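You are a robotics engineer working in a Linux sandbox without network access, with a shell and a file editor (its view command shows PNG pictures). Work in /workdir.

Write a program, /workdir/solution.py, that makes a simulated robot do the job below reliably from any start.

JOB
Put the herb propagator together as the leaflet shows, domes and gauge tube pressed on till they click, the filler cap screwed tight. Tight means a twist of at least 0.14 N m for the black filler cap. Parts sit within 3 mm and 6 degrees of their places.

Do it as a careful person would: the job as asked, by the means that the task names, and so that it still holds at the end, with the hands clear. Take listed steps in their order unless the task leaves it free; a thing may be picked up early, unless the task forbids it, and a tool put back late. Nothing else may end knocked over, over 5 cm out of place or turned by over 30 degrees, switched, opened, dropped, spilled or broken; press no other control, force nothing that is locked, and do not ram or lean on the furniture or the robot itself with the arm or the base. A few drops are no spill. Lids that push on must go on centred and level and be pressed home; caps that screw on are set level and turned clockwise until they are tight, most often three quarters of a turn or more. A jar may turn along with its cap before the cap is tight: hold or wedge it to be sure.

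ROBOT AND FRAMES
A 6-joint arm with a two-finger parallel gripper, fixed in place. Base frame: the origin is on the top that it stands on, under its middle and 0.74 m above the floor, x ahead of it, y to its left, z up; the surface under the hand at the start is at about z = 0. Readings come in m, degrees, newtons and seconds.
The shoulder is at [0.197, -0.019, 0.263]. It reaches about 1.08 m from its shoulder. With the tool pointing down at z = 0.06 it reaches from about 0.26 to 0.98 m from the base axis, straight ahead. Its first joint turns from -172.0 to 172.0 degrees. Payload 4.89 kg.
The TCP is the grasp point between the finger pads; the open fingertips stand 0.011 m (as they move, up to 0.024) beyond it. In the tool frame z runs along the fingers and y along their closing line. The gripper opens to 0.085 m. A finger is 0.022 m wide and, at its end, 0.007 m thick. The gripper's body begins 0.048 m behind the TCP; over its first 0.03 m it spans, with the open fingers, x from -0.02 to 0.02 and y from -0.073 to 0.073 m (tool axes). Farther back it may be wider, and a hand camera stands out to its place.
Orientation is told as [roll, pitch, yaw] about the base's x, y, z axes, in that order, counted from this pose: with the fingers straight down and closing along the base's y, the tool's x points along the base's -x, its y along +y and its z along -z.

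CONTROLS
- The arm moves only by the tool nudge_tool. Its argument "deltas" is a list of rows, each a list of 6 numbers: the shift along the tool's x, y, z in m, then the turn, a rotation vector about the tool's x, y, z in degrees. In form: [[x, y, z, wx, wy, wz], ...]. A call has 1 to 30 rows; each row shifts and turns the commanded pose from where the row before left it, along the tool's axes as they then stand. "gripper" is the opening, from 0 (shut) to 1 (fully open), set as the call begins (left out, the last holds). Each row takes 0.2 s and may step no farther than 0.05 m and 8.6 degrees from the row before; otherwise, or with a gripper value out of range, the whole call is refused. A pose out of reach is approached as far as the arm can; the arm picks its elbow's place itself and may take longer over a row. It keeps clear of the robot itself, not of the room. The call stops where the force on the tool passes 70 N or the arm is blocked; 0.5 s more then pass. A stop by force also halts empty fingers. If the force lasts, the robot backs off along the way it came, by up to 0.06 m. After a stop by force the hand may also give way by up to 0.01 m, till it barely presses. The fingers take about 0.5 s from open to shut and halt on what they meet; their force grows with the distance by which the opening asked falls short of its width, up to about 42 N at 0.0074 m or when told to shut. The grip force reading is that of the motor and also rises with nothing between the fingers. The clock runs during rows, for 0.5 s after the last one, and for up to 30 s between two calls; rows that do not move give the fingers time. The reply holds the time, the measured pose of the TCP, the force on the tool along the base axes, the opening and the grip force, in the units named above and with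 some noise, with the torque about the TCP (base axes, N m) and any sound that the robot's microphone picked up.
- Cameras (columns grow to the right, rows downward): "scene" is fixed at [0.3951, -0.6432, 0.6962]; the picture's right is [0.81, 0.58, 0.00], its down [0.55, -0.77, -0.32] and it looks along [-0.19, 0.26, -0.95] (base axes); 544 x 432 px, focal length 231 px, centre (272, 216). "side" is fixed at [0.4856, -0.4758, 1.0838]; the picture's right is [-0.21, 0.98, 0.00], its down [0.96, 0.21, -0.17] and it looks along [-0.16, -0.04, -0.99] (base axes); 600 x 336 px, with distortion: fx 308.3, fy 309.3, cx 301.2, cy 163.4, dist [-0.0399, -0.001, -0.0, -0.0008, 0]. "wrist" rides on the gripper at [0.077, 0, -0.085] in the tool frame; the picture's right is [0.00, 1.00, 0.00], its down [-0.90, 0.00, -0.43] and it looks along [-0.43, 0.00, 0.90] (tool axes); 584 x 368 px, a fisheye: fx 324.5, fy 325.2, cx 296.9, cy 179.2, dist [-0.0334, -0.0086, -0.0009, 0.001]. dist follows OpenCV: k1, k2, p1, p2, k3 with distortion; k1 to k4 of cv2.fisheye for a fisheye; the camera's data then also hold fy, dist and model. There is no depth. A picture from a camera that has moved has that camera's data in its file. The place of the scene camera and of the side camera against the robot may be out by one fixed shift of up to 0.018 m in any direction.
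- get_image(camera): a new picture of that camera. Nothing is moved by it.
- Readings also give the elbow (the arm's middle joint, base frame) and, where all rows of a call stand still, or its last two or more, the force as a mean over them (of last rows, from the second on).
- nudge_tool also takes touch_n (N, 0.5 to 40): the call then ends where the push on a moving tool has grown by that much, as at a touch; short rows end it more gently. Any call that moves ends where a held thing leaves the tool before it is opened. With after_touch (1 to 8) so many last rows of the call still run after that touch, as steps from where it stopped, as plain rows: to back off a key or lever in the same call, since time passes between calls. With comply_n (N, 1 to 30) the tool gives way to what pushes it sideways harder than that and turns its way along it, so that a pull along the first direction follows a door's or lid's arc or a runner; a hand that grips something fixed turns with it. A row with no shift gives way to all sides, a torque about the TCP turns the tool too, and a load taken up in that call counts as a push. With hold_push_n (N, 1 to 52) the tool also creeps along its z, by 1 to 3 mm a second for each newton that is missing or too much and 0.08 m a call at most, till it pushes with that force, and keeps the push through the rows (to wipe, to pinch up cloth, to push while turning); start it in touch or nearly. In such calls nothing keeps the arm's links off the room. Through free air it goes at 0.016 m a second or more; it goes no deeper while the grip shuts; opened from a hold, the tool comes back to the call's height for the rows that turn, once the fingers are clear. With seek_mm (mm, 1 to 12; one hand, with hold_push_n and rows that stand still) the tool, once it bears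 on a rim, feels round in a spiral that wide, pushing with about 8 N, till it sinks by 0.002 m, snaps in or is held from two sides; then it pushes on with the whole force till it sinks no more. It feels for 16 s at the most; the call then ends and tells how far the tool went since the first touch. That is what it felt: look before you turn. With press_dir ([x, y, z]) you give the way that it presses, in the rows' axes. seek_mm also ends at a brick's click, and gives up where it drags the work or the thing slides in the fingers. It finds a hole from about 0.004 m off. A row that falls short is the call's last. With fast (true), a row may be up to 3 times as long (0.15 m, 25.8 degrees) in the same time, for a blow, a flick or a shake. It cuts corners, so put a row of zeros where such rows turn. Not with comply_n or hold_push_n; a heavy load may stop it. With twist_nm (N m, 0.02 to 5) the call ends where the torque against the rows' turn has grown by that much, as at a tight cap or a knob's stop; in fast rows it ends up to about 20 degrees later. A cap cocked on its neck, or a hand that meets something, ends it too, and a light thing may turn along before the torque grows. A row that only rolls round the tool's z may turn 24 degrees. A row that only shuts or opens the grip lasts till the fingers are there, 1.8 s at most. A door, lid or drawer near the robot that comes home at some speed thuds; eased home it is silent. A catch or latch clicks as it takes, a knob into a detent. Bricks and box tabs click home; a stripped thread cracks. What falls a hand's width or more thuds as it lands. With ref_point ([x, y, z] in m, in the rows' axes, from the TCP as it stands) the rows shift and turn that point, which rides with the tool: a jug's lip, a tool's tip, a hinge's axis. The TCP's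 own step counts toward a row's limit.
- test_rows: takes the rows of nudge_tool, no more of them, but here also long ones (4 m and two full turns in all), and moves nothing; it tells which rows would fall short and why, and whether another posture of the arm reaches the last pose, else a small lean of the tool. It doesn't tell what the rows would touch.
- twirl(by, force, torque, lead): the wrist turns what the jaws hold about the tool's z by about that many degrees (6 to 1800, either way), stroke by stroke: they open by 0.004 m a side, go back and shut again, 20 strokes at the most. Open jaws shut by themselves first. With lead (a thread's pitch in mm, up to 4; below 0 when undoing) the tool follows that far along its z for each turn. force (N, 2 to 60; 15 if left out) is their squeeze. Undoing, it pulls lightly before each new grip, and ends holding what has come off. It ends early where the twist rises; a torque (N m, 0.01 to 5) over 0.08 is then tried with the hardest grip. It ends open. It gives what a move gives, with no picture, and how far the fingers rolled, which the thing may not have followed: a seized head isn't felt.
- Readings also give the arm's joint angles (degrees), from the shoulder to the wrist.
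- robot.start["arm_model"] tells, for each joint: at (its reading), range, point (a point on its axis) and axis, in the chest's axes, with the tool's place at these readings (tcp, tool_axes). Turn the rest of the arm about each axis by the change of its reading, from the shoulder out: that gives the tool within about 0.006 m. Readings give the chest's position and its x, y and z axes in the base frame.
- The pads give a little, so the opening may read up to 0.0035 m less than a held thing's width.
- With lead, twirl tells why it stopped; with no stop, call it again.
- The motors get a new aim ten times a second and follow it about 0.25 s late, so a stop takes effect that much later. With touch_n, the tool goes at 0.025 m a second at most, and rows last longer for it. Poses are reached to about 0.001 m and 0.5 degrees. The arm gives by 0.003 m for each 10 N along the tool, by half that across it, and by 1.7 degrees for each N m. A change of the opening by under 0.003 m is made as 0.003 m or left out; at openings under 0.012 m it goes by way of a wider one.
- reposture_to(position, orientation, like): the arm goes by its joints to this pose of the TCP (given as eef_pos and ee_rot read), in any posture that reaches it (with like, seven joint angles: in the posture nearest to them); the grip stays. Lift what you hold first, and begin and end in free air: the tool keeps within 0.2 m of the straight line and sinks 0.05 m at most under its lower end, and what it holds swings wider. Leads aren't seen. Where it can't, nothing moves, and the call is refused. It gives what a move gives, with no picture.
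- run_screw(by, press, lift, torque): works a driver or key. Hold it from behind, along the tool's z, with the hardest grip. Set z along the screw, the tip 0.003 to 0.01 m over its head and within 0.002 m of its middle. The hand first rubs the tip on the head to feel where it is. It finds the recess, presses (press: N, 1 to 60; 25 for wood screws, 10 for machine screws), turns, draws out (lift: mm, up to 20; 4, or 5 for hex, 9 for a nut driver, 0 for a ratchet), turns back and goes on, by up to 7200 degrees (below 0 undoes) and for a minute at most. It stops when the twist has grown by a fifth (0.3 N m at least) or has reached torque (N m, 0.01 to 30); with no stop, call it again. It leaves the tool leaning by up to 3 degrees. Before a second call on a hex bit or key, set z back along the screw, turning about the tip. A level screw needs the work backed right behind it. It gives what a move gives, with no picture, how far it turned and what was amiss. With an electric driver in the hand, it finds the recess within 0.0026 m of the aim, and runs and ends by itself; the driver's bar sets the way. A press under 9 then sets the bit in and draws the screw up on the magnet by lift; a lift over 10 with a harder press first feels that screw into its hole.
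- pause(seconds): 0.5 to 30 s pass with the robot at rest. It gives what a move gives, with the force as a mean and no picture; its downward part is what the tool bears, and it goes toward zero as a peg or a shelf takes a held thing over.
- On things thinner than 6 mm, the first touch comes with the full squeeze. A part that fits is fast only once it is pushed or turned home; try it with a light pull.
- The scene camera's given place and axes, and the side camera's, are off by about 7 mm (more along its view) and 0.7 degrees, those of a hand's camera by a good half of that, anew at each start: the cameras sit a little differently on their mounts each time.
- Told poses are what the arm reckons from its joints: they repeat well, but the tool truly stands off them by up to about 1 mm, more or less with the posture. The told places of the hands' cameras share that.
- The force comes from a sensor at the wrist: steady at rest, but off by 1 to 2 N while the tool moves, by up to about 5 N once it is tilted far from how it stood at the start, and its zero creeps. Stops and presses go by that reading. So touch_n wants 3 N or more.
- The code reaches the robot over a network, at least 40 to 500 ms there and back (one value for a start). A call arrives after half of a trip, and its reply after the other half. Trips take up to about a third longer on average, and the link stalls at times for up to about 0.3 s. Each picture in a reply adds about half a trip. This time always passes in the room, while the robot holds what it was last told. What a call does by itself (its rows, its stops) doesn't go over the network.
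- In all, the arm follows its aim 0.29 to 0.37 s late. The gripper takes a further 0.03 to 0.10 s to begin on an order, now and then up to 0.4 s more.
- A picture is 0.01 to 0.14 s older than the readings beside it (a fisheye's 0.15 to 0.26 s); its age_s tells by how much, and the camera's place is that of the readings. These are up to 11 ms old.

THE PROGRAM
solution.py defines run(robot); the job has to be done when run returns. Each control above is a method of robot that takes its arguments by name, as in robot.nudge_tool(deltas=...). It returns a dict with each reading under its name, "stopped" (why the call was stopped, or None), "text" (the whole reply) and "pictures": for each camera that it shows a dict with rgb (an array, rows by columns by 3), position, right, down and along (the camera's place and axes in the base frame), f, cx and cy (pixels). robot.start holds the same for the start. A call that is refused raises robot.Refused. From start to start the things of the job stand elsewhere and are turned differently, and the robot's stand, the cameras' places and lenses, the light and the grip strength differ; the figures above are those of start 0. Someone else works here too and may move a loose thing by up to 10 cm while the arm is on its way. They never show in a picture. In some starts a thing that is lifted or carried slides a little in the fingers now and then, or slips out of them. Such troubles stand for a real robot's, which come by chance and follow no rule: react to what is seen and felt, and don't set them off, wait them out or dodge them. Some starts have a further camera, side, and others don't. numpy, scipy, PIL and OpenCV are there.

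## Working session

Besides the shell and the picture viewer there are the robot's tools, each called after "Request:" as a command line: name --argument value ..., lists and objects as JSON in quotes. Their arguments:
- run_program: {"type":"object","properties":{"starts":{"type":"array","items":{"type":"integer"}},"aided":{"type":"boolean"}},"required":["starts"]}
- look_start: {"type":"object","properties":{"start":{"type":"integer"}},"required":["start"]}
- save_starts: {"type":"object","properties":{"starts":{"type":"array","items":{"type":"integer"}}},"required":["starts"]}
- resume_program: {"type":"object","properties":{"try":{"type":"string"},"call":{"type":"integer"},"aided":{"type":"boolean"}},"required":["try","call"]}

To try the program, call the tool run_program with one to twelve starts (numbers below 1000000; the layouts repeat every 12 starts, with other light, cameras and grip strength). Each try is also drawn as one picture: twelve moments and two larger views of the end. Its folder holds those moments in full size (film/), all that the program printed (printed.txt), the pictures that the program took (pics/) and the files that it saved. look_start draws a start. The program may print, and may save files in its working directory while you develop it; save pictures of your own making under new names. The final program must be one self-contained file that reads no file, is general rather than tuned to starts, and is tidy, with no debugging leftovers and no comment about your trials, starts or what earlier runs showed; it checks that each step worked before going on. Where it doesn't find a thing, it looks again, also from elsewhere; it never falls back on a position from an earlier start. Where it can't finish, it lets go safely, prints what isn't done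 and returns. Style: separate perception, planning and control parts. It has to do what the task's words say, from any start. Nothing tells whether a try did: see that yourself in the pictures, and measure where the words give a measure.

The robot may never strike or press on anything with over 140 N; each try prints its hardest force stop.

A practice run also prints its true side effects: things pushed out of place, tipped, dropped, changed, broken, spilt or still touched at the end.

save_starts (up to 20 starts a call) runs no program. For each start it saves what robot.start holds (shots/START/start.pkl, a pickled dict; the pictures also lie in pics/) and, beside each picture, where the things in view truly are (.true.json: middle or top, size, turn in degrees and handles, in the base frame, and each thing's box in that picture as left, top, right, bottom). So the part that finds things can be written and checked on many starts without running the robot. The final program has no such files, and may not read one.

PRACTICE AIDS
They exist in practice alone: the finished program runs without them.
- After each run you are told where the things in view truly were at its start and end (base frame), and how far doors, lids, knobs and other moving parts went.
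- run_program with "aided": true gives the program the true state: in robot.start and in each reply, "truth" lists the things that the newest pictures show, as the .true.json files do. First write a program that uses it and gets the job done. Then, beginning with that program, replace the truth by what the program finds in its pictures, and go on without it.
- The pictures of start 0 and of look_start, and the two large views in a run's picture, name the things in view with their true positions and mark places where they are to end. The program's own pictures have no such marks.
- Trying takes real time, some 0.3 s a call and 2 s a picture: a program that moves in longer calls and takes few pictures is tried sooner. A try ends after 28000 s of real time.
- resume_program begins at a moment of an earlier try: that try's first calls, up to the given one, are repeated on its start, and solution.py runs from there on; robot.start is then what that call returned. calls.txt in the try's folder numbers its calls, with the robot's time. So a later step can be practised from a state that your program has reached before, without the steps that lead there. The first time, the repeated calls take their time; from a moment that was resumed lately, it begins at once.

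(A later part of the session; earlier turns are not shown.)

```bash
cd /workdir && ls src dev runs | head -120 && wc -l src/*.py && cat dev/build.sh
```

```text
dev:
V7.pkl
V7b.pkl
a.png
b.png
b1.py
base.py
bench.py
build.sh
c.png
cam.py
cls.py
col.py
crop.py
ctx.sh
d1.py
d2.py
debug.py
dig.sh
drop.py
edit.py
exp.py
f1.py
f2.py
f3.py
fake.py
feas.py
fit.py
hist.py
last_debug.py
lay0.pkl
lay1.pkl
lay10.pkl
lay11.pkl
lay2.pkl
lay3.pkl
lay4.pkl
lay5.pkl
lay6.pkl
lay7.pkl
lay8.pkl
lay9.pkl
leaf.py
lib.py
m_scene.png
m_side.png
m_wrist.png
mech.py
mk.py
mkresume.py
mont.py
mt.py
ov.py
pk.py
plan_view.py
pole.py
probe.py
r.py
raw.py
sec.sh
shapefit.py
stat1.py
stat2.py
state.py
surv.py
surv2.py
t.py
t2.py
t3.py
t4.py
t5.py
t6.py
tab.py
tri.py
var1.py
why.py

runs:
002_start11
003_start0
004_start7
005_start7
007_start7
008_start7
009_start7
010_start7
011_start7
012_start0
012_start1
012_start10
012_start11
012_start19
012_start2
012_start3
012_start4
012_start5
012_start6
012_start8
012_start9
013_start7
014_start8
015_start1
016_start6
017_start1
017_start10
017_start2
017_start9
018_start2
019_start6
020_start6
021_start0
021_start11
021_start2
021_start3
021_start4
021_start5
021_start7
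021_start8
022_start4
023_start4
  174 src/1_geometry.py
  192 src/2_models.py
  538 src/3_perception.py
  420 src/4_planning.py
   98 src/5_control.py
  452 src/6_job.py
 1874 total
#!/bin/bash
cd /workdir; cat src/[1-6]_*.py > solution.py
for x in "$@"; do cat dev/$x.py >> solution.py; done
python3 -m py_compile solution.py && rm -rf __pycache__
```

```bash
cd /workdir && cat src/1_geometry.py src/2_models.py
```

```text
"""Assembles the herb propagator in the order of its leaflet.

The wick bar and the float go into the trough, the deck goes over them, then follow the gauge tube, the
filler cap, the three pots and their domes. Every part is found with the hand camera, measured again in
the fingers, set in by touch and checked in a picture before the next one is fetched.

Lengths are in metres and angles in degrees; a pose is a 4 x 4 matrix in the base frame.
"""
from contextlib import suppress
from dataclasses import dataclass, field, replace
from functools import cached_property, lru_cache
from itertools import chain, islice, product

import cv2
import numpy as np
from scipy.spatial.transform import Rotation

MM = 0.001


class Trouble(Exception):
    """A step did not go as planned."""


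# ======================================================================================================
# Geometry
# ======================================================================================================

def shift(x=0.0, y=0.0, z=0.0):
    pose = np.eye(4)
    pose[:3, 3] = x, y, z
    return pose


def turn(x=0.0, y=0.0, z=0.0):
    """The pose that turns by this rotation vector."""
    pose = np.eye(4)
    pose[:3, :3] = cv2.Rodrigues(np.radians([x, y, z]))[0]
    return pose


def inverse(pose):
    return np.linalg.inv(pose)


def carry(pose, points):
    return np.asarray(points) @ pose[:3, :3].T + pose[:3, 3]


def difference(start, end):
    """The shift and the rotation vector from one pose to another, in the axes of the first."""
    step = inverse(start) @ end
    return np.r_[step[:3, 3], Rotation.from_matrix(step[:3, :3]).as_rotvec(degrees=True)]


def displacement(step):
    return shift(*step[:3]) @ turn(*step[3:])


def separation(start, end):
    """The distance and the angle between two poses."""
    step = difference(start, end)
    return np.linalg.norm(step[:3]), np.linalg.norm(step[3:])


def heading(vector):
    return np.degrees(np.arctan2(vector[1], vector[0]))


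def lean(pose):
    """The angle between a pose's z axis and the vertical."""
    return np.degrees(np.arccos(np.clip(pose[2, 2], -1, 1)))


def unit(vectors):
    return vectors / np.maximum(np.linalg.norm(vectors, axis=-1, keepdims=True), 1e-12)


def segment(start, end, spacing):
    """Evenly spread points along a line, and its direction at each."""
    start, end = np.asarray(start, float), np.asarray(end, float)
    count = max(1, int(np.linalg.norm(end - start) / spacing))
    share = (np.arange(count)[:, None] + 0.5) / count
    return start + share * (end - start), np.tile(unit(end - start), (count, 1))


class Block:
    """A box between two corners, given in millimetres."""

    def __init__(self, low, high, frame=np.eye(4)):
        self.half = (np.array(high) - low) * MM / 2
        self.frame = frame @ shift(*(np.array(high) + low) * MM / 2)
        self.corners = carry(self.frame, np.array(list(product((-1, 1), repeat=3))) * self.half)
        ticks = [np.linspace(-h, h, 2 + int(h / 0.012)) for h in self.half]
        self.surface = carry(self.frame, np.array(list(product(*ticks))))

    def distance(self, points):
        excess = np.abs((points - self.frame[:3, 3]) @ self.frame[:3, :3]) - self.half
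        return np.linalg.norm(np.maximum(excess, 0), axis=-1) + np.minimum(excess.max(-1), 0)

    def outline(self, eye):
        """The edges of the top face, and those against the background unless the top faces the eye."""
        widest = np.clip(self.distance(eye) / 30, 0.0035, 0.007)
        eye = carry(inverse(self.frame), eye)
        for along, first, second in ((0, 1, 2), (1, 0, 2), (2, 0, 1)):
            for one, two in product((-1, 1), repeat=2):
                seen = one * eye[first] > self.half[first], two * eye[second] > self.half[second]
                if eye[2] > self.half[2]:
                    wanted = second == 2 and two == 1
                else:
                    wanted = seen[0] != seen[1]
                if wanted:
                    middle, reach = np.zeros(3), np.zeros(3)
                    middle[[first, second]] = one * self.half[first], two * self.half[second]
                    reach[along] = 0.85 * self.half[along]
                    spacing = min(widest, reach[along] / 5)
                    yield segment(*carry(self.frame, [middle - reach, middle + reach]), spacing)


class Lathe:
    """A solid turned about a vertical axis at x, from a counter-clockwise section (r, z) in millimetres."""

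    def __init__(self, section, x=0.0, creased=False):
        self.section, self.creased = np.array(section) * MM, creased
        self.centre = np.array([x * MM, 0, 0])
        self.sides = np.roll(self.section, -1, 0) - self.section
        self.normals = unit(self.sides[:, ::-1] * (1, -1))
        self.corners = np.concatenate([self.circle(r, z, 16)[0] for r, z in self.section if r])
        self.surface = np.concatenate([self.circle(r, z, 8)[0] for r, z in self.section if r])

    def circle(self, radius, height, count):
        angles = np.arange(count) * 2 * np.pi / count
        outward = np.stack([np.cos(angles), np.sin(angles), np.zeros(count)], 1)
        return self.centre + outward * radius + (0, 0, height), outward

    def distance(self, points):
        flat = np.stack([np.hypot(points[..., 0] - self.centre[0], points[..., 1]), points[..., 2]], -1)
        offset = flat[..., None, :] - self.section
        share = np.clip((offset * self.sides).sum(-1) / (self.sides ** 2).sum(-1), 0, 1)
        gaps = np.linalg.norm(offset - share[..., None] * self.sides, axis=-1)
        on_axis = (self.section[:, 0] == 0) & (self.sides[:, 0] == 0)
        spans = (offset[..., 1] >= 0) != (offset[..., 1] >= self.sides[:, 1])
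        crossed = spans & ((offset * self.normals).sum(-1) * self.normals[:, 0] < 0)
        return gaps[..., ~on_axis].min(-1) * np.where(crossed.sum(-1) % 2, -1, 1)

    def outline(self, eye):
        """The arcs and lines along which the surface turns away from the eye, and its creases if they show."""
        spacing = np.clip(np.linalg.norm(eye - self.centre) / 60, 0.0018, 0.0036)
        for index, (radius, height) in enumerate(self.section):
            if radius:
                points, outward = self.circle(radius, height, int(np.clip(2 * np.pi * radius / spacing, 16, 60)))
                sight = unit(eye - points)
                flat = np.stack([(sight * outward).sum(1), sight[:, 2]], 1)
                before, after = flat @ self.normals[index - 1], flat @ self.normals[index]
                wanted = (before * after < 0) & (np.minimum(abs(before), abs(after)) > 0.03)
                wanted |= self.creased & (np.minimum(before, after) > 0.1)
                yield points[wanted], np.cross((0, 0, 1), outward[wanted])
            (across, up), (out, rise) = self.normals[index], self.sides[index]
            sight = eye - self.centre
            if radius and across > 0.1 and abs(rise) > 4 * MM:
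                cosine = (radius - up / across * (sight[2] - height)) / np.hypot(*sight[:2])
                for sign in (-1, 1) if abs(cosine) < 0.92 else ():
                    angle = np.arctan2(sight[1], sight[0]) + sign * np.arccos(cosine)
                    way = np.array([np.cos(angle), np.sin(angle), 0])
                    foot = self.centre + radius * way + (0, 0, height)
                    yield segment(foot, foot + out * way + (0, 0, rise), spacing)


def disc(radius, low, high, x=0.0):
    return Lathe([(0, low), (radius, low), (radius, high), (0, high)], x)


def ring(inner, outer, low, high, x=0.0, creased=False):
    return Lathe([(inner, low), (outer, low), (outer, high), (inner, high)], x, creased)


# ======================================================================================================
# Models of the kit and of the robot
# ======================================================================================================

WOOD, PALE, DARK, GREEN, BLUE, YELLOW, ORANGE, RED, HIDDEN = range(9)
TOOL_DOWN = turn(y=180)


@dataclass(eq=False)
class Shape:
    """What is known of one kind of thing, in its own frame: z up, the origin under its middle."""
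    solids: list                                    # what the hand can meet and the eye cannot see through
    paint: list = ()                                # (convex solid, its colours), the key colour first
    edges: list = ()                                # solids whose outline shows sharply
    bands: list = ()                                # (radius, height) of dark lines round the axis
    spin: int = 1                                   # in how many ways it looks alike about z; 0 if round
    rests: list = field(default_factory=list)       # other turns in which it can lie still

    @cached_property
    def corners(self):
        return np.concatenate([solid.corners for solid in self.solids])

    @cached_property
    def middle(self):
        return (self.corners.min(0) + self.corners.max(0)) / 2

    @cached_property
    def radius(self):
        return np.linalg.norm(self.corners - self.middle, axis=1).max()

    @cached_property
    def surface(self):
        return np.concatenate([solid.surface for solid in self.solids])

    @cached_property
    def likenesses(self):
        """The turns about z that leave it unchanged."""
        count = self.spin or 24
        return [turn(z=360 * index / count) for index in range(count)]

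    def resting(self, attitude, x, y, floor=0.0):
        """Its pose when it lies in this attitude with its middle over (x, y)."""
        middle = carry(attitude, self.middle)
        return shift(x - middle[0], y - middle[1], floor - carry(attitude, self.corners)[:, 2].min()) @ attitude


@dataclass(eq=False)
class Thing:
    name: str
    shape: Shape
    pose: np.ndarray = None

    @property
    def middle(self):
        return carry(self.pose, self.shape.middle)

    def distance(self, points, within=0.06):
        """The signed distance of points from it; only a lower bound where they are further than within."""
        gaps = np.linalg.norm(points - self.middle, axis=-1) - self.shape.radius
        near = gaps < within
        if near.any():
            local = carry(inverse(self.pose), points[near])
            gaps[near] = np.min([solid.distance(local) for solid in self.shape.solids], 0)
        return gaps


RING_PLACES = {ORANGE: -100.5, YELLOW: -28.5, BLUE: 43.5}
COLLAR_PLACE, NECK_PLACE = 106.5, -140.0


def trough_shape():
    body, neck = Block((-175, -52.5, 0), (175, 52.5, 56.6)), ring(10.8, 14, 56.6, 70.2, NECK_PLACE)
    walls = [Block((-175, -52.5, 0), (175, 52.5, 5)), Block((-175, -52.5, 0), (-110, 52.5, 56.6)),
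             Block((166, -52.5, 0), (175, 52.5, 56.6)), Block((159, -52.5, 0), (175, 52.5, 46)),
             Block((-175, 44.5, 0), (175, 52.5, 56.6)), Block((-175, 36.5, 0), (175, 52.5, 46)),
             Block((-175, -52.5, 0), (175, -44.5, 56.6)), Block((-175, -52.5, 0), (175, -36.5, 46))]
    return Shape(walls + [neck], [(body, (GREEN,)), (neck, ())], [body, neck])


def deck_shape():
    plate, collar = Block((-137, -42.5, 0), (137, 42.5, 5.6)), ring(6, 8.8, 5.6, 16, COLLAR_PLACE)
    rings = {colour: ring(24.1, 27.6, 5.6, 19, x) for colour, x in RING_PLACES.items()}
    paint = [(plate, (PALE,))] + [(solid, (colour,)) for colour, solid in rings.items()]
    paint += [(disc(23, 19, 19.1, x), ()) for x in RING_PLACES.values()]
    return Shape([plate, collar, *rings.values()], paint, [plate, *rings.values()])


def wick_shape():
    bar = Block((-95, -17, 0), (95, 17, 18.5))
    felt = Block((-94, -16.1, 18), (94, 16.1, 18.4))
    return Shape([bar], [(felt, (PALE,)), (bar, (DARK,))], [felt], spin=2)


def float_shape():
    body, stem = disc(14.8, 0, 14.8), disc(2.9, 14.8, 66)
    return Shape([body, stem], [(body, (RED,)), (stem, (RED, ORANGE))], [body, stem], spin=0, rests=[turn(y=90)])


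def tube_shape():
    body = Lathe([(0, 0), (12.3, 0), (12.3, 46), (9.2, 50), (0, 50)])
    return Shape([body], [(body, (PALE, DARK))], [body], [(12.4, 22.5), (12.4, 42.5)], spin=0, rests=[turn(y=90)])


def cap_shape():
    body = disc(17.8, 0, 16)
    return Shape([body], [(body, (DARK,))], [body], spin=0, rests=[turn(y=90)])


def pot_shape(colour):
    cone = Lathe([(0, 0), (17.7, 0), (24.3, 40.4), (0, 40.4)])
    band, soil = ring(25.4, 28, 40.4, 52.4, creased=True), disc(25.4, 40.4, 45)
    paint = [(cone, (colour,)), (band, (colour,)), (disc(23, 52.4, 52.5), (DARK, PALE, GREEN))]
    herbs = Lathe([(0, 45), (13, 45), (13, 62), (7, 66), (0, 66)])
    return Shape([cone, band, soil, herbs], paint, [cone, band], spin=0, rests=[turn(y=75.4), turn(y=146)])


def dome_shape():
    body = Lathe([(0, 0), (23, 0), (27.8, 5.7), (26.3, 37), (6, 51), (0, 51)])
    knob = Lathe([(0, 51), (6.8, 51), (6.8, 60.3), (6.2, 62), (0, 62)])
    return Shape([body, knob], [(body, (PALE,)), (knob, (GREEN,))], [body, knob], spin=0,
                 rests=[turn(y=92), turn(y=128.4)])


def leaflet_shape():
    """The easel, with its origin under the middle of the sheet's foot and x toward the reader."""
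    sheet = Block((-305, -210, -3), (0, 210, 0), turn(y=60))
    back = [Block((-195, -210, 0), (-75, 210, 130)), Block((-195, -210, 0), (-130, 210, 230))]
    return Shape([sheet] + back, [(sheet, ())], [sheet])


def leaflet_marks():
    """Points on and round the sheet's lower end, with the materials that show there."""
    def on_sheet(places):
        return carry(turn(y=60), [(-up * MM, along * MM, 0) for up, along in places])

    width = range(-200, 201, 20)
    return [(on_sheet(product((10,), width)), (PALE,)),
            (on_sheet(product((30, 60, 90, 120), width)), (PALE, GREEN, DARK)),
            (on_sheet([(65, -160), (55, -130), (35, -75), (25, -45), *product((30, 47, 64), (14, 36))]), (GREEN,)),
            (np.array([(0.01, along * MM, 0) for along in width]), (WOOD,)),
            (on_sheet(product((5, 15, 25, 35), (-222, 222))), (WOOD,))]


def stand_shape():
    plate, pedestal = Block((-128, -218, 68), (153, 133, 102)), disc(115, 0, 70)
    column = Lathe([(0, 100), (80, 100), (65, 160), (65, 340), (0, 340)], 60)
    return Shape([plate, pedestal, column])


TROUGH, DECK, WICK, FLOAT = trough_shape(), deck_shape(), wick_shape(), float_shape()
TUBE, CAP, DOME, LEAFLET = tube_shape(), cap_shape(), dome_shape(), leaflet_shape()
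CAP_OVER = shift(z=0.016) @ turn(y=180)                             # turns the cap over in its place
POTS = {colour: pot_shape(colour) for colour in RING_PLACES}
WALL = Shape([Block((-260, -1000, 0), (-210, 1000, 1000))])         # in the easel's frame, which backs onto it
STAND = [Thing("stand", stand_shape(), np.eye(4)), Thing("pole", Shape([disc(26, 100, 1000)]), shift(-0.08, -0.167))]

FULL_OPENING = 0.085
CAMERA_IN_TOOL = shift(0.077, 0, -0.085) @ turn(y=-25.5) @ turn(z=90)


def camera_place(tool):
    return carry(tool, CAMERA_IN_TOOL[:3, 3])


def fingertip(opening):
    """How far the fingertips stand beyond the TCP."""
    return np.sqrt(0.0575 ** 2 - (opening / 2 - 0.0057) ** 2) - 0.033


@lru_cache(maxsize=None)
def hand_balls(opening):
    """Balls (x, y, z, radius) that fill the gripper, in the tool frame."""
    half, tip = opening / 2, fingertip(opening)
    swing = np.arcsin(0.037 / 0.0575) - np.arcsin((half - 0.0057) / 0.0575) - np.radians(11)
    knuckle, heel = (half + 0.0075, tip - 0.0445), (half + 0.0255, tip - 0.051)
    driver = (0.0306 + 0.032 * np.cos(swing), -0.0835 + 0.032 * np.sin(swing))
    links = [((half + 0.004, tip - 0.004), (half + 0.004, tip - 0.034), 0.007, 0.004),
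             ((half + 0.001, tip - 0.001), (half + 0.007, tip - 0.001), 0.010, 0.001),
             ((half + 0.008, tip - 0.014), (half + 0.010, tip - 0.036), 0.006, 0.005),
             (knuckle, heel, 0.007, 0.007), (heel, driver, 0.007, 0.008), (knuckle, (0.0132, -0.0775), 0.013, 0.007)]
    balls = []
    for start, end, breadth, radius in links:
        for y, z in np.linspace(start, end, 2 + int(np.hypot(*np.subtract(end, start)) / 0.009)):
            balls += [(x, side * y, z, radius) for x in (-breadth, 0, breadth) for side in (-1, 1)]
    return np.array(balls)


WRIST_BALLS = np.array([(0, 0, -0.103, 0.042), (0, 0, -0.14, 0.045), (0, 0, -0.185, 0.048),
                        (0.085, 0, -0.092, 0.024), (0.055, 0, -0.105, 0.015)]
                       + [(-0.04, y, z, 0.02) for y in (-0.01, 0.01) for z in (-0.072, -0.105)])
```

```bash
cd /workdir && sed -n 1,290p src/3_perception.py
```

```text
# ======================================================================================================
# Perception
# ======================================================================================================

# Each material spans a line, from pale to deep, in the plane of log(R / G) and log(G / B).
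HUES = {WOOD: ((0.135, 0.18), (0.27, 0.48)), PALE: ((-0.07, -0.08), (0.05, 0.07)),
        GREEN: ((-0.12, 0.09), (-0.65, 0.4)), BLUE: ((-0.22, -0.17), (-0.6, -0.35)),
        YELLOW: ((0.1, 0.31), (0.3, 1.6)), ORANGE: ((0.36, 0.28), (0.7, 1.3)), RED: ((0.5, 0.12), (1.4, 0.7))}
WOOD_HUE = np.float32([0.18, 0.25])
PLAN_PIXEL, PLAN_REACH = 0.002, 0.8
MOUNT_SPREAD = (0.004, 0.004, 0.005, 0.4, 0.4, 0.3)
LEAST_SUPPORT = 0.37                # the share of its outline that must meet an edge for a thing to count as seen


def classify_colours(rgb):
    """Names the material at each pixel, with the wooden top as the reference for cast and brightness."""
    log = np.log(cv2.GaussianBlur(rgb.astype(np.float32), (0, 0), 0.7) + 8)
    hue, light = log[..., :2] - log[..., 1:], log.mean(2)
    woody = (hue[..., 0] > 0.08) & (hue[..., 0] < 0.32) & (hue[..., 1] > np.maximum(0.13, 0.9 * hue[..., 0]))
    woody &= light > 4.55
    wood, level = (np.median(hue[woody], 0), np.median(light[woody])) if woody.mean() > 0.02 else (WOOD_HUE, 5.0)
    white = (wood - WOOD_HUE) / 2
    for radius in (0.09, 0.05):
        near = (np.linalg.norm(hue - white, axis=2) < radius) & (light > level - 0.2)
        white = (hue[near].sum(0) + 200 * white) / (near.sum() + 200)
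    hue = np.float32((hue - white) * np.clip(np.linalg.norm(WOOD_HUE) / np.linalg.norm(wood - white), 0.85, 1.2))
    gaps = []
    for pale, deep in np.float32(list(HUES.values())):
        share = np.clip((hue - pale) @ (deep - pale) / ((deep - pale) ** 2).sum(), 0, 1)
        gaps.append(((hue - pale - share[..., None] * (deep - pale)) ** 2).sum(2))
    labels = np.uint8(list(HUES))[np.argmin(gaps, 0)]
    # Sheen bleaches the wood, so grey is told from it by the warmth of the wood nearby.
    warmth = hue @ unit(WOOD_HUE)
    plain = (labels == WOOD) | (labels == PALE)
    bare = np.float32(plain & (warmth > 0.1))
    nearby = (cv2.blur(warmth * bare, (61, 61)) + 0.003) / (cv2.blur(bare, (61, 61)) + 0.01)
    labels[plain] = np.where(warmth > np.minimum(0.55 * nearby, 0.155), WOOD, PALE)[plain]
    labels[(labels == PALE) & (light < level - 0.3)] = DARK
    labels[plain & (light < level - 0.9)] = DARK
    return labels


class View:
    """A picture and the camera that took it. The camera's axes are right, down and along."""

    def __init__(self, picture, mount=np.eye(4), opening=None):
        self.picture, self.mount, self.opening = picture, mount, opening
        self.height, self.width = picture["rgb"].shape[:2]
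        self.told = shift(*picture["position"])
        axes = np.array([picture[name] for name in ("right", "down", "along")]).T
        self.told[:3, :3] = Rotation.from_matrix(axes).as_matrix()

    def remount(self, mount):
        self.mount = mount
        for derived in ("plan", "blind"):
            self.__dict__.pop(derived, None)

    @property
    def camera(self):
        return self.told @ self.mount

    @property
    def eye(self):
        return self.camera[:3, 3]

    def project(self, points):
        """The pixels of points; those behind the camera land far outside the picture."""
        x, y, z = np.moveaxis(carry(inverse(self.camera), points), -1, 0)
        lens, off_axis = self.picture.get("dist"), np.maximum(np.hypot(x, y), 1e-9)
        if self.picture.get("model") == "fisheye":
            angle = np.arctan2(off_axis, z)
            radius = angle * np.polyval([*lens[3::-1], 1], angle ** 2)
        else:
            radius = off_axis / np.maximum(z, 1e-6)
            if lens is not None:
                radius = radius * np.polyval([lens[4], lens[1], lens[0], 1], np.minimum(radius, 2) ** 2)
        scale = np.where(z > 0.1 * off_axis, radius, 10) / off_axis
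        focal = self.picture["f"], self.picture.get("fy", self.picture["f"])
        return np.stack([x * scale, y * scale], -1) * focal + (self.picture["cx"], self.picture["cy"])

    @cached_property
    def blind(self):
        """The pixels that show the fingers or the picture's border."""
        mask = np.ones((self.height, self.width), np.uint8)
        mask[3:-3, 3:-3] = 0
        if self.opening is not None:
            balls = hand_balls(round(self.opening, 3))
            centres = carry(self.told @ inverse(CAMERA_IN_TOOL), balls[:, :3])
            sizes = 1.3 * balls[:, 3] * self.picture["f"] / np.linalg.norm(centres - self.eye, axis=1) + 3
            for (column, row), size in zip(self.project(centres), sizes):
                cv2.circle(mask, (int(column), int(row)), int(size), 1, -1)
        return mask

    def cover(self, thing):
        """Leaves out what a thing hides in this picture, so that it does not matter where it goes later."""
        outline = self.project(carry(thing.pose, thing.shape.surface)).clip(-2000, 2000)
        cv2.fillConvexPoly(self.blind, cv2.convexHull(outline.round().astype(np.int32)), 1)

    def shows(self, points):
        column, row = np.moveaxis(self.project(points).round().astype(int), -1, 0)
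        return self.blind[row.clip(0, self.height - 1), column.clip(0, self.width - 1)] == 0

    @cached_property
    def tones(self):
        lab = cv2.cvtColor(self.picture["rgb"].astype(np.float32) / 255, cv2.COLOR_RGB2Lab)
        return cv2.GaussianBlur(lab, (0, 0), 0.7) * np.float32([1, 2, 2])

    @cached_property
    def plan(self):
        return Plan(self)


class Plan:
    """A picture's materials, cast onto the table top as seen from the camera."""

    def __init__(self, view):
        self.eye = view.eye.copy()
        reach = min(PLAN_REACH, 2.6 * self.eye[2])
        self.origin = self.eye[:2] - reach
        ticks = np.arange(0, 2 * reach, PLAN_PIXEL)
        x, y = np.meshgrid(self.origin[0] + ticks, self.origin[1] + ticks)
        pixels = view.project(np.stack([x, y, 0 * x], -1)).astype(np.float32)
        labels = np.where(view.blind, HIDDEN, classify_colours(view.picture["rgb"])).astype(np.uint8)
        self.labels = cv2.remap(labels, pixels, None, cv2.INTER_NEAREST, borderValue=HIDDEN)

    def cast(self, points):
        """The plan's pixels behind points."""
        drop = self.eye[2] / np.maximum(self.eye[2] - points[..., 2:], 0.12 * self.eye[2])
        return (self.eye[:2] + (points[..., :2] - self.eye[:2]) * drop - self.origin) / PLAN_PIXEL

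    def at(self, labels, points):
        """The materials that are seen at a table of points."""
        return cv2.remap(labels, np.float32(self.cast(points)), None, cv2.INTER_NEAREST, borderValue=HIDDEN)

    def place(self, pixel, height):
        """The point at this height that is seen against a pixel of the plan."""
        ground = self.origin + np.asarray(pixel) * PLAN_PIXEL
        return ground + (self.eye[:2] - ground) * height / self.eye[2]

    def without(self, things):
        """The materials, with all that these things cover marked as hidden."""
        labels = self.labels.copy()
        for thing in things:
            for solid in [solid for solid, _ in thing.shape.paint] or thing.shape.solids:
                hull = cv2.convexHull(self.cast(carry(thing.pose, solid.corners)).round().astype(np.int32))
                cv2.fillConvexPoly(labels, hull, HIDDEN)
                cv2.polylines(labels, [hull], True, HIDDEN, 3)
        return labels


def sights_of(views, known):
    """Each view's plan, and its materials where no known thing covers them."""
    return [(view.plan, view.plan.without(known)) for view in views]


def window(labels, low, size):
    """A part of a plan, hidden where it runs over the border."""
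    move = np.float32([[1, 0, -low[0]], [0, 1, -low[1]]])
    return cv2.warpAffine(labels, move, tuple(map(int, size)), flags=cv2.INTER_NEAREST, borderValue=HIDDEN)


def match_colours(plan, labels, shape, pose, reach):
    """Slides the shape's coloured silhouette over the plan. Returns the best agreement (0 to 1) and pose."""
    stride = 1 + int(shape.radius / 0.07)
    pieces = [(carry(pose, solid.corners), colours) for solid, colours in shape.paint]
    height = pieces[0][0][:, 2].mean()
    pieces.sort(key=lambda piece: piece[0][:, 2].mean())
    hulls = [plan.cast(corners) / stride for corners, _ in pieces]
    low = np.floor(np.min([hull.min(0) for hull in hulls], 0)) - 5
    size = (np.max([hull.max(0) for hull in hulls], 0) - low + 6).astype(int)
    groups = list({colours for _, colours in pieces})
    drawing = np.zeros(size[::-1], np.uint8)
    for hull, (_, colours) in zip(hulls, pieces):
        points = cv2.convexHull(((hull - low) * 8).round().astype(np.int32))
        cv2.fillConvexPoly(drawing, points, 1 + groups.index(colours), shift=3)
    body = np.uint8(drawing > 0)
    surround = cv2.dilate(body, np.ones((9, 9))) - cv2.dilate(body, np.ones((3, 3)))
    slack = int(reach / PLAN_PIXEL / stride) + 1
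    seen = window(labels, (low - slack) * stride, (size + 2 * slack) * stride)[::stride, ::stride]
    visible = np.float32(seen != HIDDEN)

    def share(values, mask, doubt):
        """The mean of the values under the mask; hidden pixels count a little, at the doubtful value."""
        mask = np.float32(mask)
        known = cv2.matchTemplate(visible, mask, cv2.TM_CCORR)
        unknown = 0.35 * (mask.sum() - known)
        return (cv2.matchTemplate(np.float32(values), mask, cv2.TM_CCORR) + doubt * unknown) / (known + unknown)

    masks = [(colours, drawing == 1 + index) for index, colours in enumerate(groups) if colours]
    masks = [(colours, mask) for colours, mask in masks if mask.sum() > 3]
    inside = np.average([share(np.isin(seen, colours), mask, 0.0) for colours, mask in masks], 0,
                        [mask.sum() ** 0.25 for _, mask in masks])
    apart = np.where(seen == WOOD, 1.0, 0.5) * ~np.isin(seen, (*shape.paint[0][1], HIDDEN))
    scores = inside * share(apart, surround, 0.6)
    row, column = np.unravel_index(scores.argmax(), scores.shape)
    offset = (np.array([column, row]) - slack) * stride * PLAN_PIXEL * (1 - height / plan.eye[2])
    return float(scores[row, column]), shift(*offset) @ pose


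def match_turned(plan, labels, shape, attitude, place, reach, floor=0.0):
    """The best match of a shape that lies near a place, over all its headings."""
    if shape.spin == 0 and lean(attitude) < 1:
        _, pose = match_colours(plan, labels, shape, shape.resting(attitude, *place, floor), reach)
        return match_colours(plan, labels, shape, pose, 0.3 * shape.radius)
    step = 10 if shape.radius > 0.07 else 15
    best = max((match_colours(plan, labels, shape, shape.resting(turn(z=angle) @ attitude, *place, floor), reach)
                for angle in range(0, 360 // max(shape.spin, 1), step)), key=lambda match: match[0])
    for angle in (step / 2, step / 4, step / 8):
        centre = shift(*carry(best[1], shape.middle))
        turned = [centre @ turn(z=sign * angle) @ inverse(centre) @ best[1] for sign in (-1, 0, 1)]
        best = max((match_colours(plan, labels, shape, pose, 0.15 * shape.radius) for pose in turned),
                   key=lambda match: match[0])
    return best


def colour_spots(plan, labels, shape, count):
    """Places where the shape's key colour stands out in a patch of about its size."""
    solid, colours = shape.paint[0]
    spread = np.sqrt(np.prod(np.ptp(solid.corners, axis=0)[:2])) / PLAN_PIXEL / 2 / 2.5
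    mask = cv2.resize(np.float32(labels == colours[0]), None, fx=0.5, fy=0.5, interpolation=cv2.INTER_AREA)
    strength = cv2.GaussianBlur(mask, (0, 0), spread) - cv2.GaussianBlur(mask, (0, 0), 2.2 * spread)
    peaks = np.argwhere((strength == cv2.dilate(strength, np.ones((int(3 * spread) | 1,) * 2))) & (strength > 0.05))
    peaks = peaks[np.argsort(-strength[tuple(peaks.T)])]
    height = solid.corners[:, 2].mean()
    return [plan.place(2 * peak[::-1] + 0.5, height) for peak in peaks[:count]]


def colour_agreement(sights, shape, pose):
    """How well the plans bear out a shape at a pose (0 to 1), the near and clear ones counting most."""
    points, scores, weights = carry(pose, shape.surface), [0.0], [1e-3]
    for plan, labels in sights:
        shown = np.mean(plan.at(labels, points[None]) != HIDDEN)
        if shown > 0.2:
            scores.append(match_colours(plan, labels, shape, pose, 0.006 + 0.03 * shape.radius)[0])
            weights.append(shown ** 2 / np.sum((plan.eye - points.mean(0)) ** 2))
    return np.average(scores, weights=weights)


def detect(sights, shape, attitude, near=None, reach=np.inf, floor=0.0):
    """Matches (agreement, pose) of a shape that lies in an attitude, the best first and one for each place."""
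    matches = []
    for plan, labels in sights:
        spots = colour_spots(plan, labels, shape, 20)
        spots = [spot for spot in spots if near is None or np.linalg.norm(spot - near[:2]) < reach + shape.radius]
        for spot in spots[:3 if shape.radius > 0.12 else 8]:
            score, pose = match_turned(plan, labels, shape, attitude, spot, 0.75 * shape.radius, floor)
            if score > 0.15:
                matches.append((colour_agreement(sights, shape, pose), pose))
    found = []
    for agreement, pose in sorted(matches, key=lambda match: -match[0]):
        middle = carry(pose, shape.middle)
        if all(np.linalg.norm(middle - carry(other, shape.middle)) > shape.radius for _, other in found):
            found.append((agreement, pose))
    return found


def detect_leaflet(sights):
    """The best match (agreement, pose) of the easel, whose foot is a straight pale edge on the wood."""
    poses = [np.eye(4)]
    for plan, labels in sights:
        border = np.uint8(labels == PALE) & cv2.dilate(np.uint8(labels == WOOD), np.ones((5, 5)))
        lines = cv2.HoughLinesP(border, 1, np.radians(0.5), 50, minLineLength=50, maxLineGap=10)
        for ends in () if lines is None else plan.origin + PLAN_PIXEL * lines.reshape(-1, 2, 2):
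            for side in (90, -90):
                foot = shift(*ends.mean(0)) @ turn(z=heading(ends[1] - ends[0]) + side)
                poses += [foot @ shift(y=along) for along in np.arange(-0.17, 0.17, 0.008)]
    poses, scores = np.array(poses), 1.0
    for marks, colours in leaflet_marks():
        points = np.einsum("pij,mj->pmi", poses[:, :3, :3], marks) + poses[:, None, :3, 3]
        seen = np.hstack([plan.at(labels, points) for plan, labels in sights])
        scores = scores * (np.isin(seen, colours).sum(1) + 0.1 * len(marks)) / ((seen != HIDDEN).sum(1) + 0.4 * len(marks))
    return scores.max() ** 0.5, poses[scores.argmax()]


def bareness(plans, spot, radius):
    """How much of the square round a spot the plans show to be the bare wooden top."""
    points = np.array([(*radius * np.array(offset) + spot[:2], 0) for offset in product(np.linspace(-0.8, 0.8, 7), repeat=2)])
    seen = np.array([plan.at(plan.labels, points[None])[0] for plan in plans])
    return (seen == WOOD).any(0).mean()


def cap_pose_by_mouth(view, pose):
    """The cap's pose, turned over if need be: its open face is dark within the rim. None if no face shows."""
    facing = unit(carry(inverse(pose), view.eye) - CAP.middle)[2]
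    if abs(facing) < 0.3:
        return None
    circles = [carry(pose, CAP.solids[0].circle(radius * MM, 0.016 * (facing > 0), 24)[0]) for radius in (12.5, 16)]
    tones = cv2.remap(view.tones, np.float32(view.project(circles)), None, cv2.INTER_LINEAR)
```

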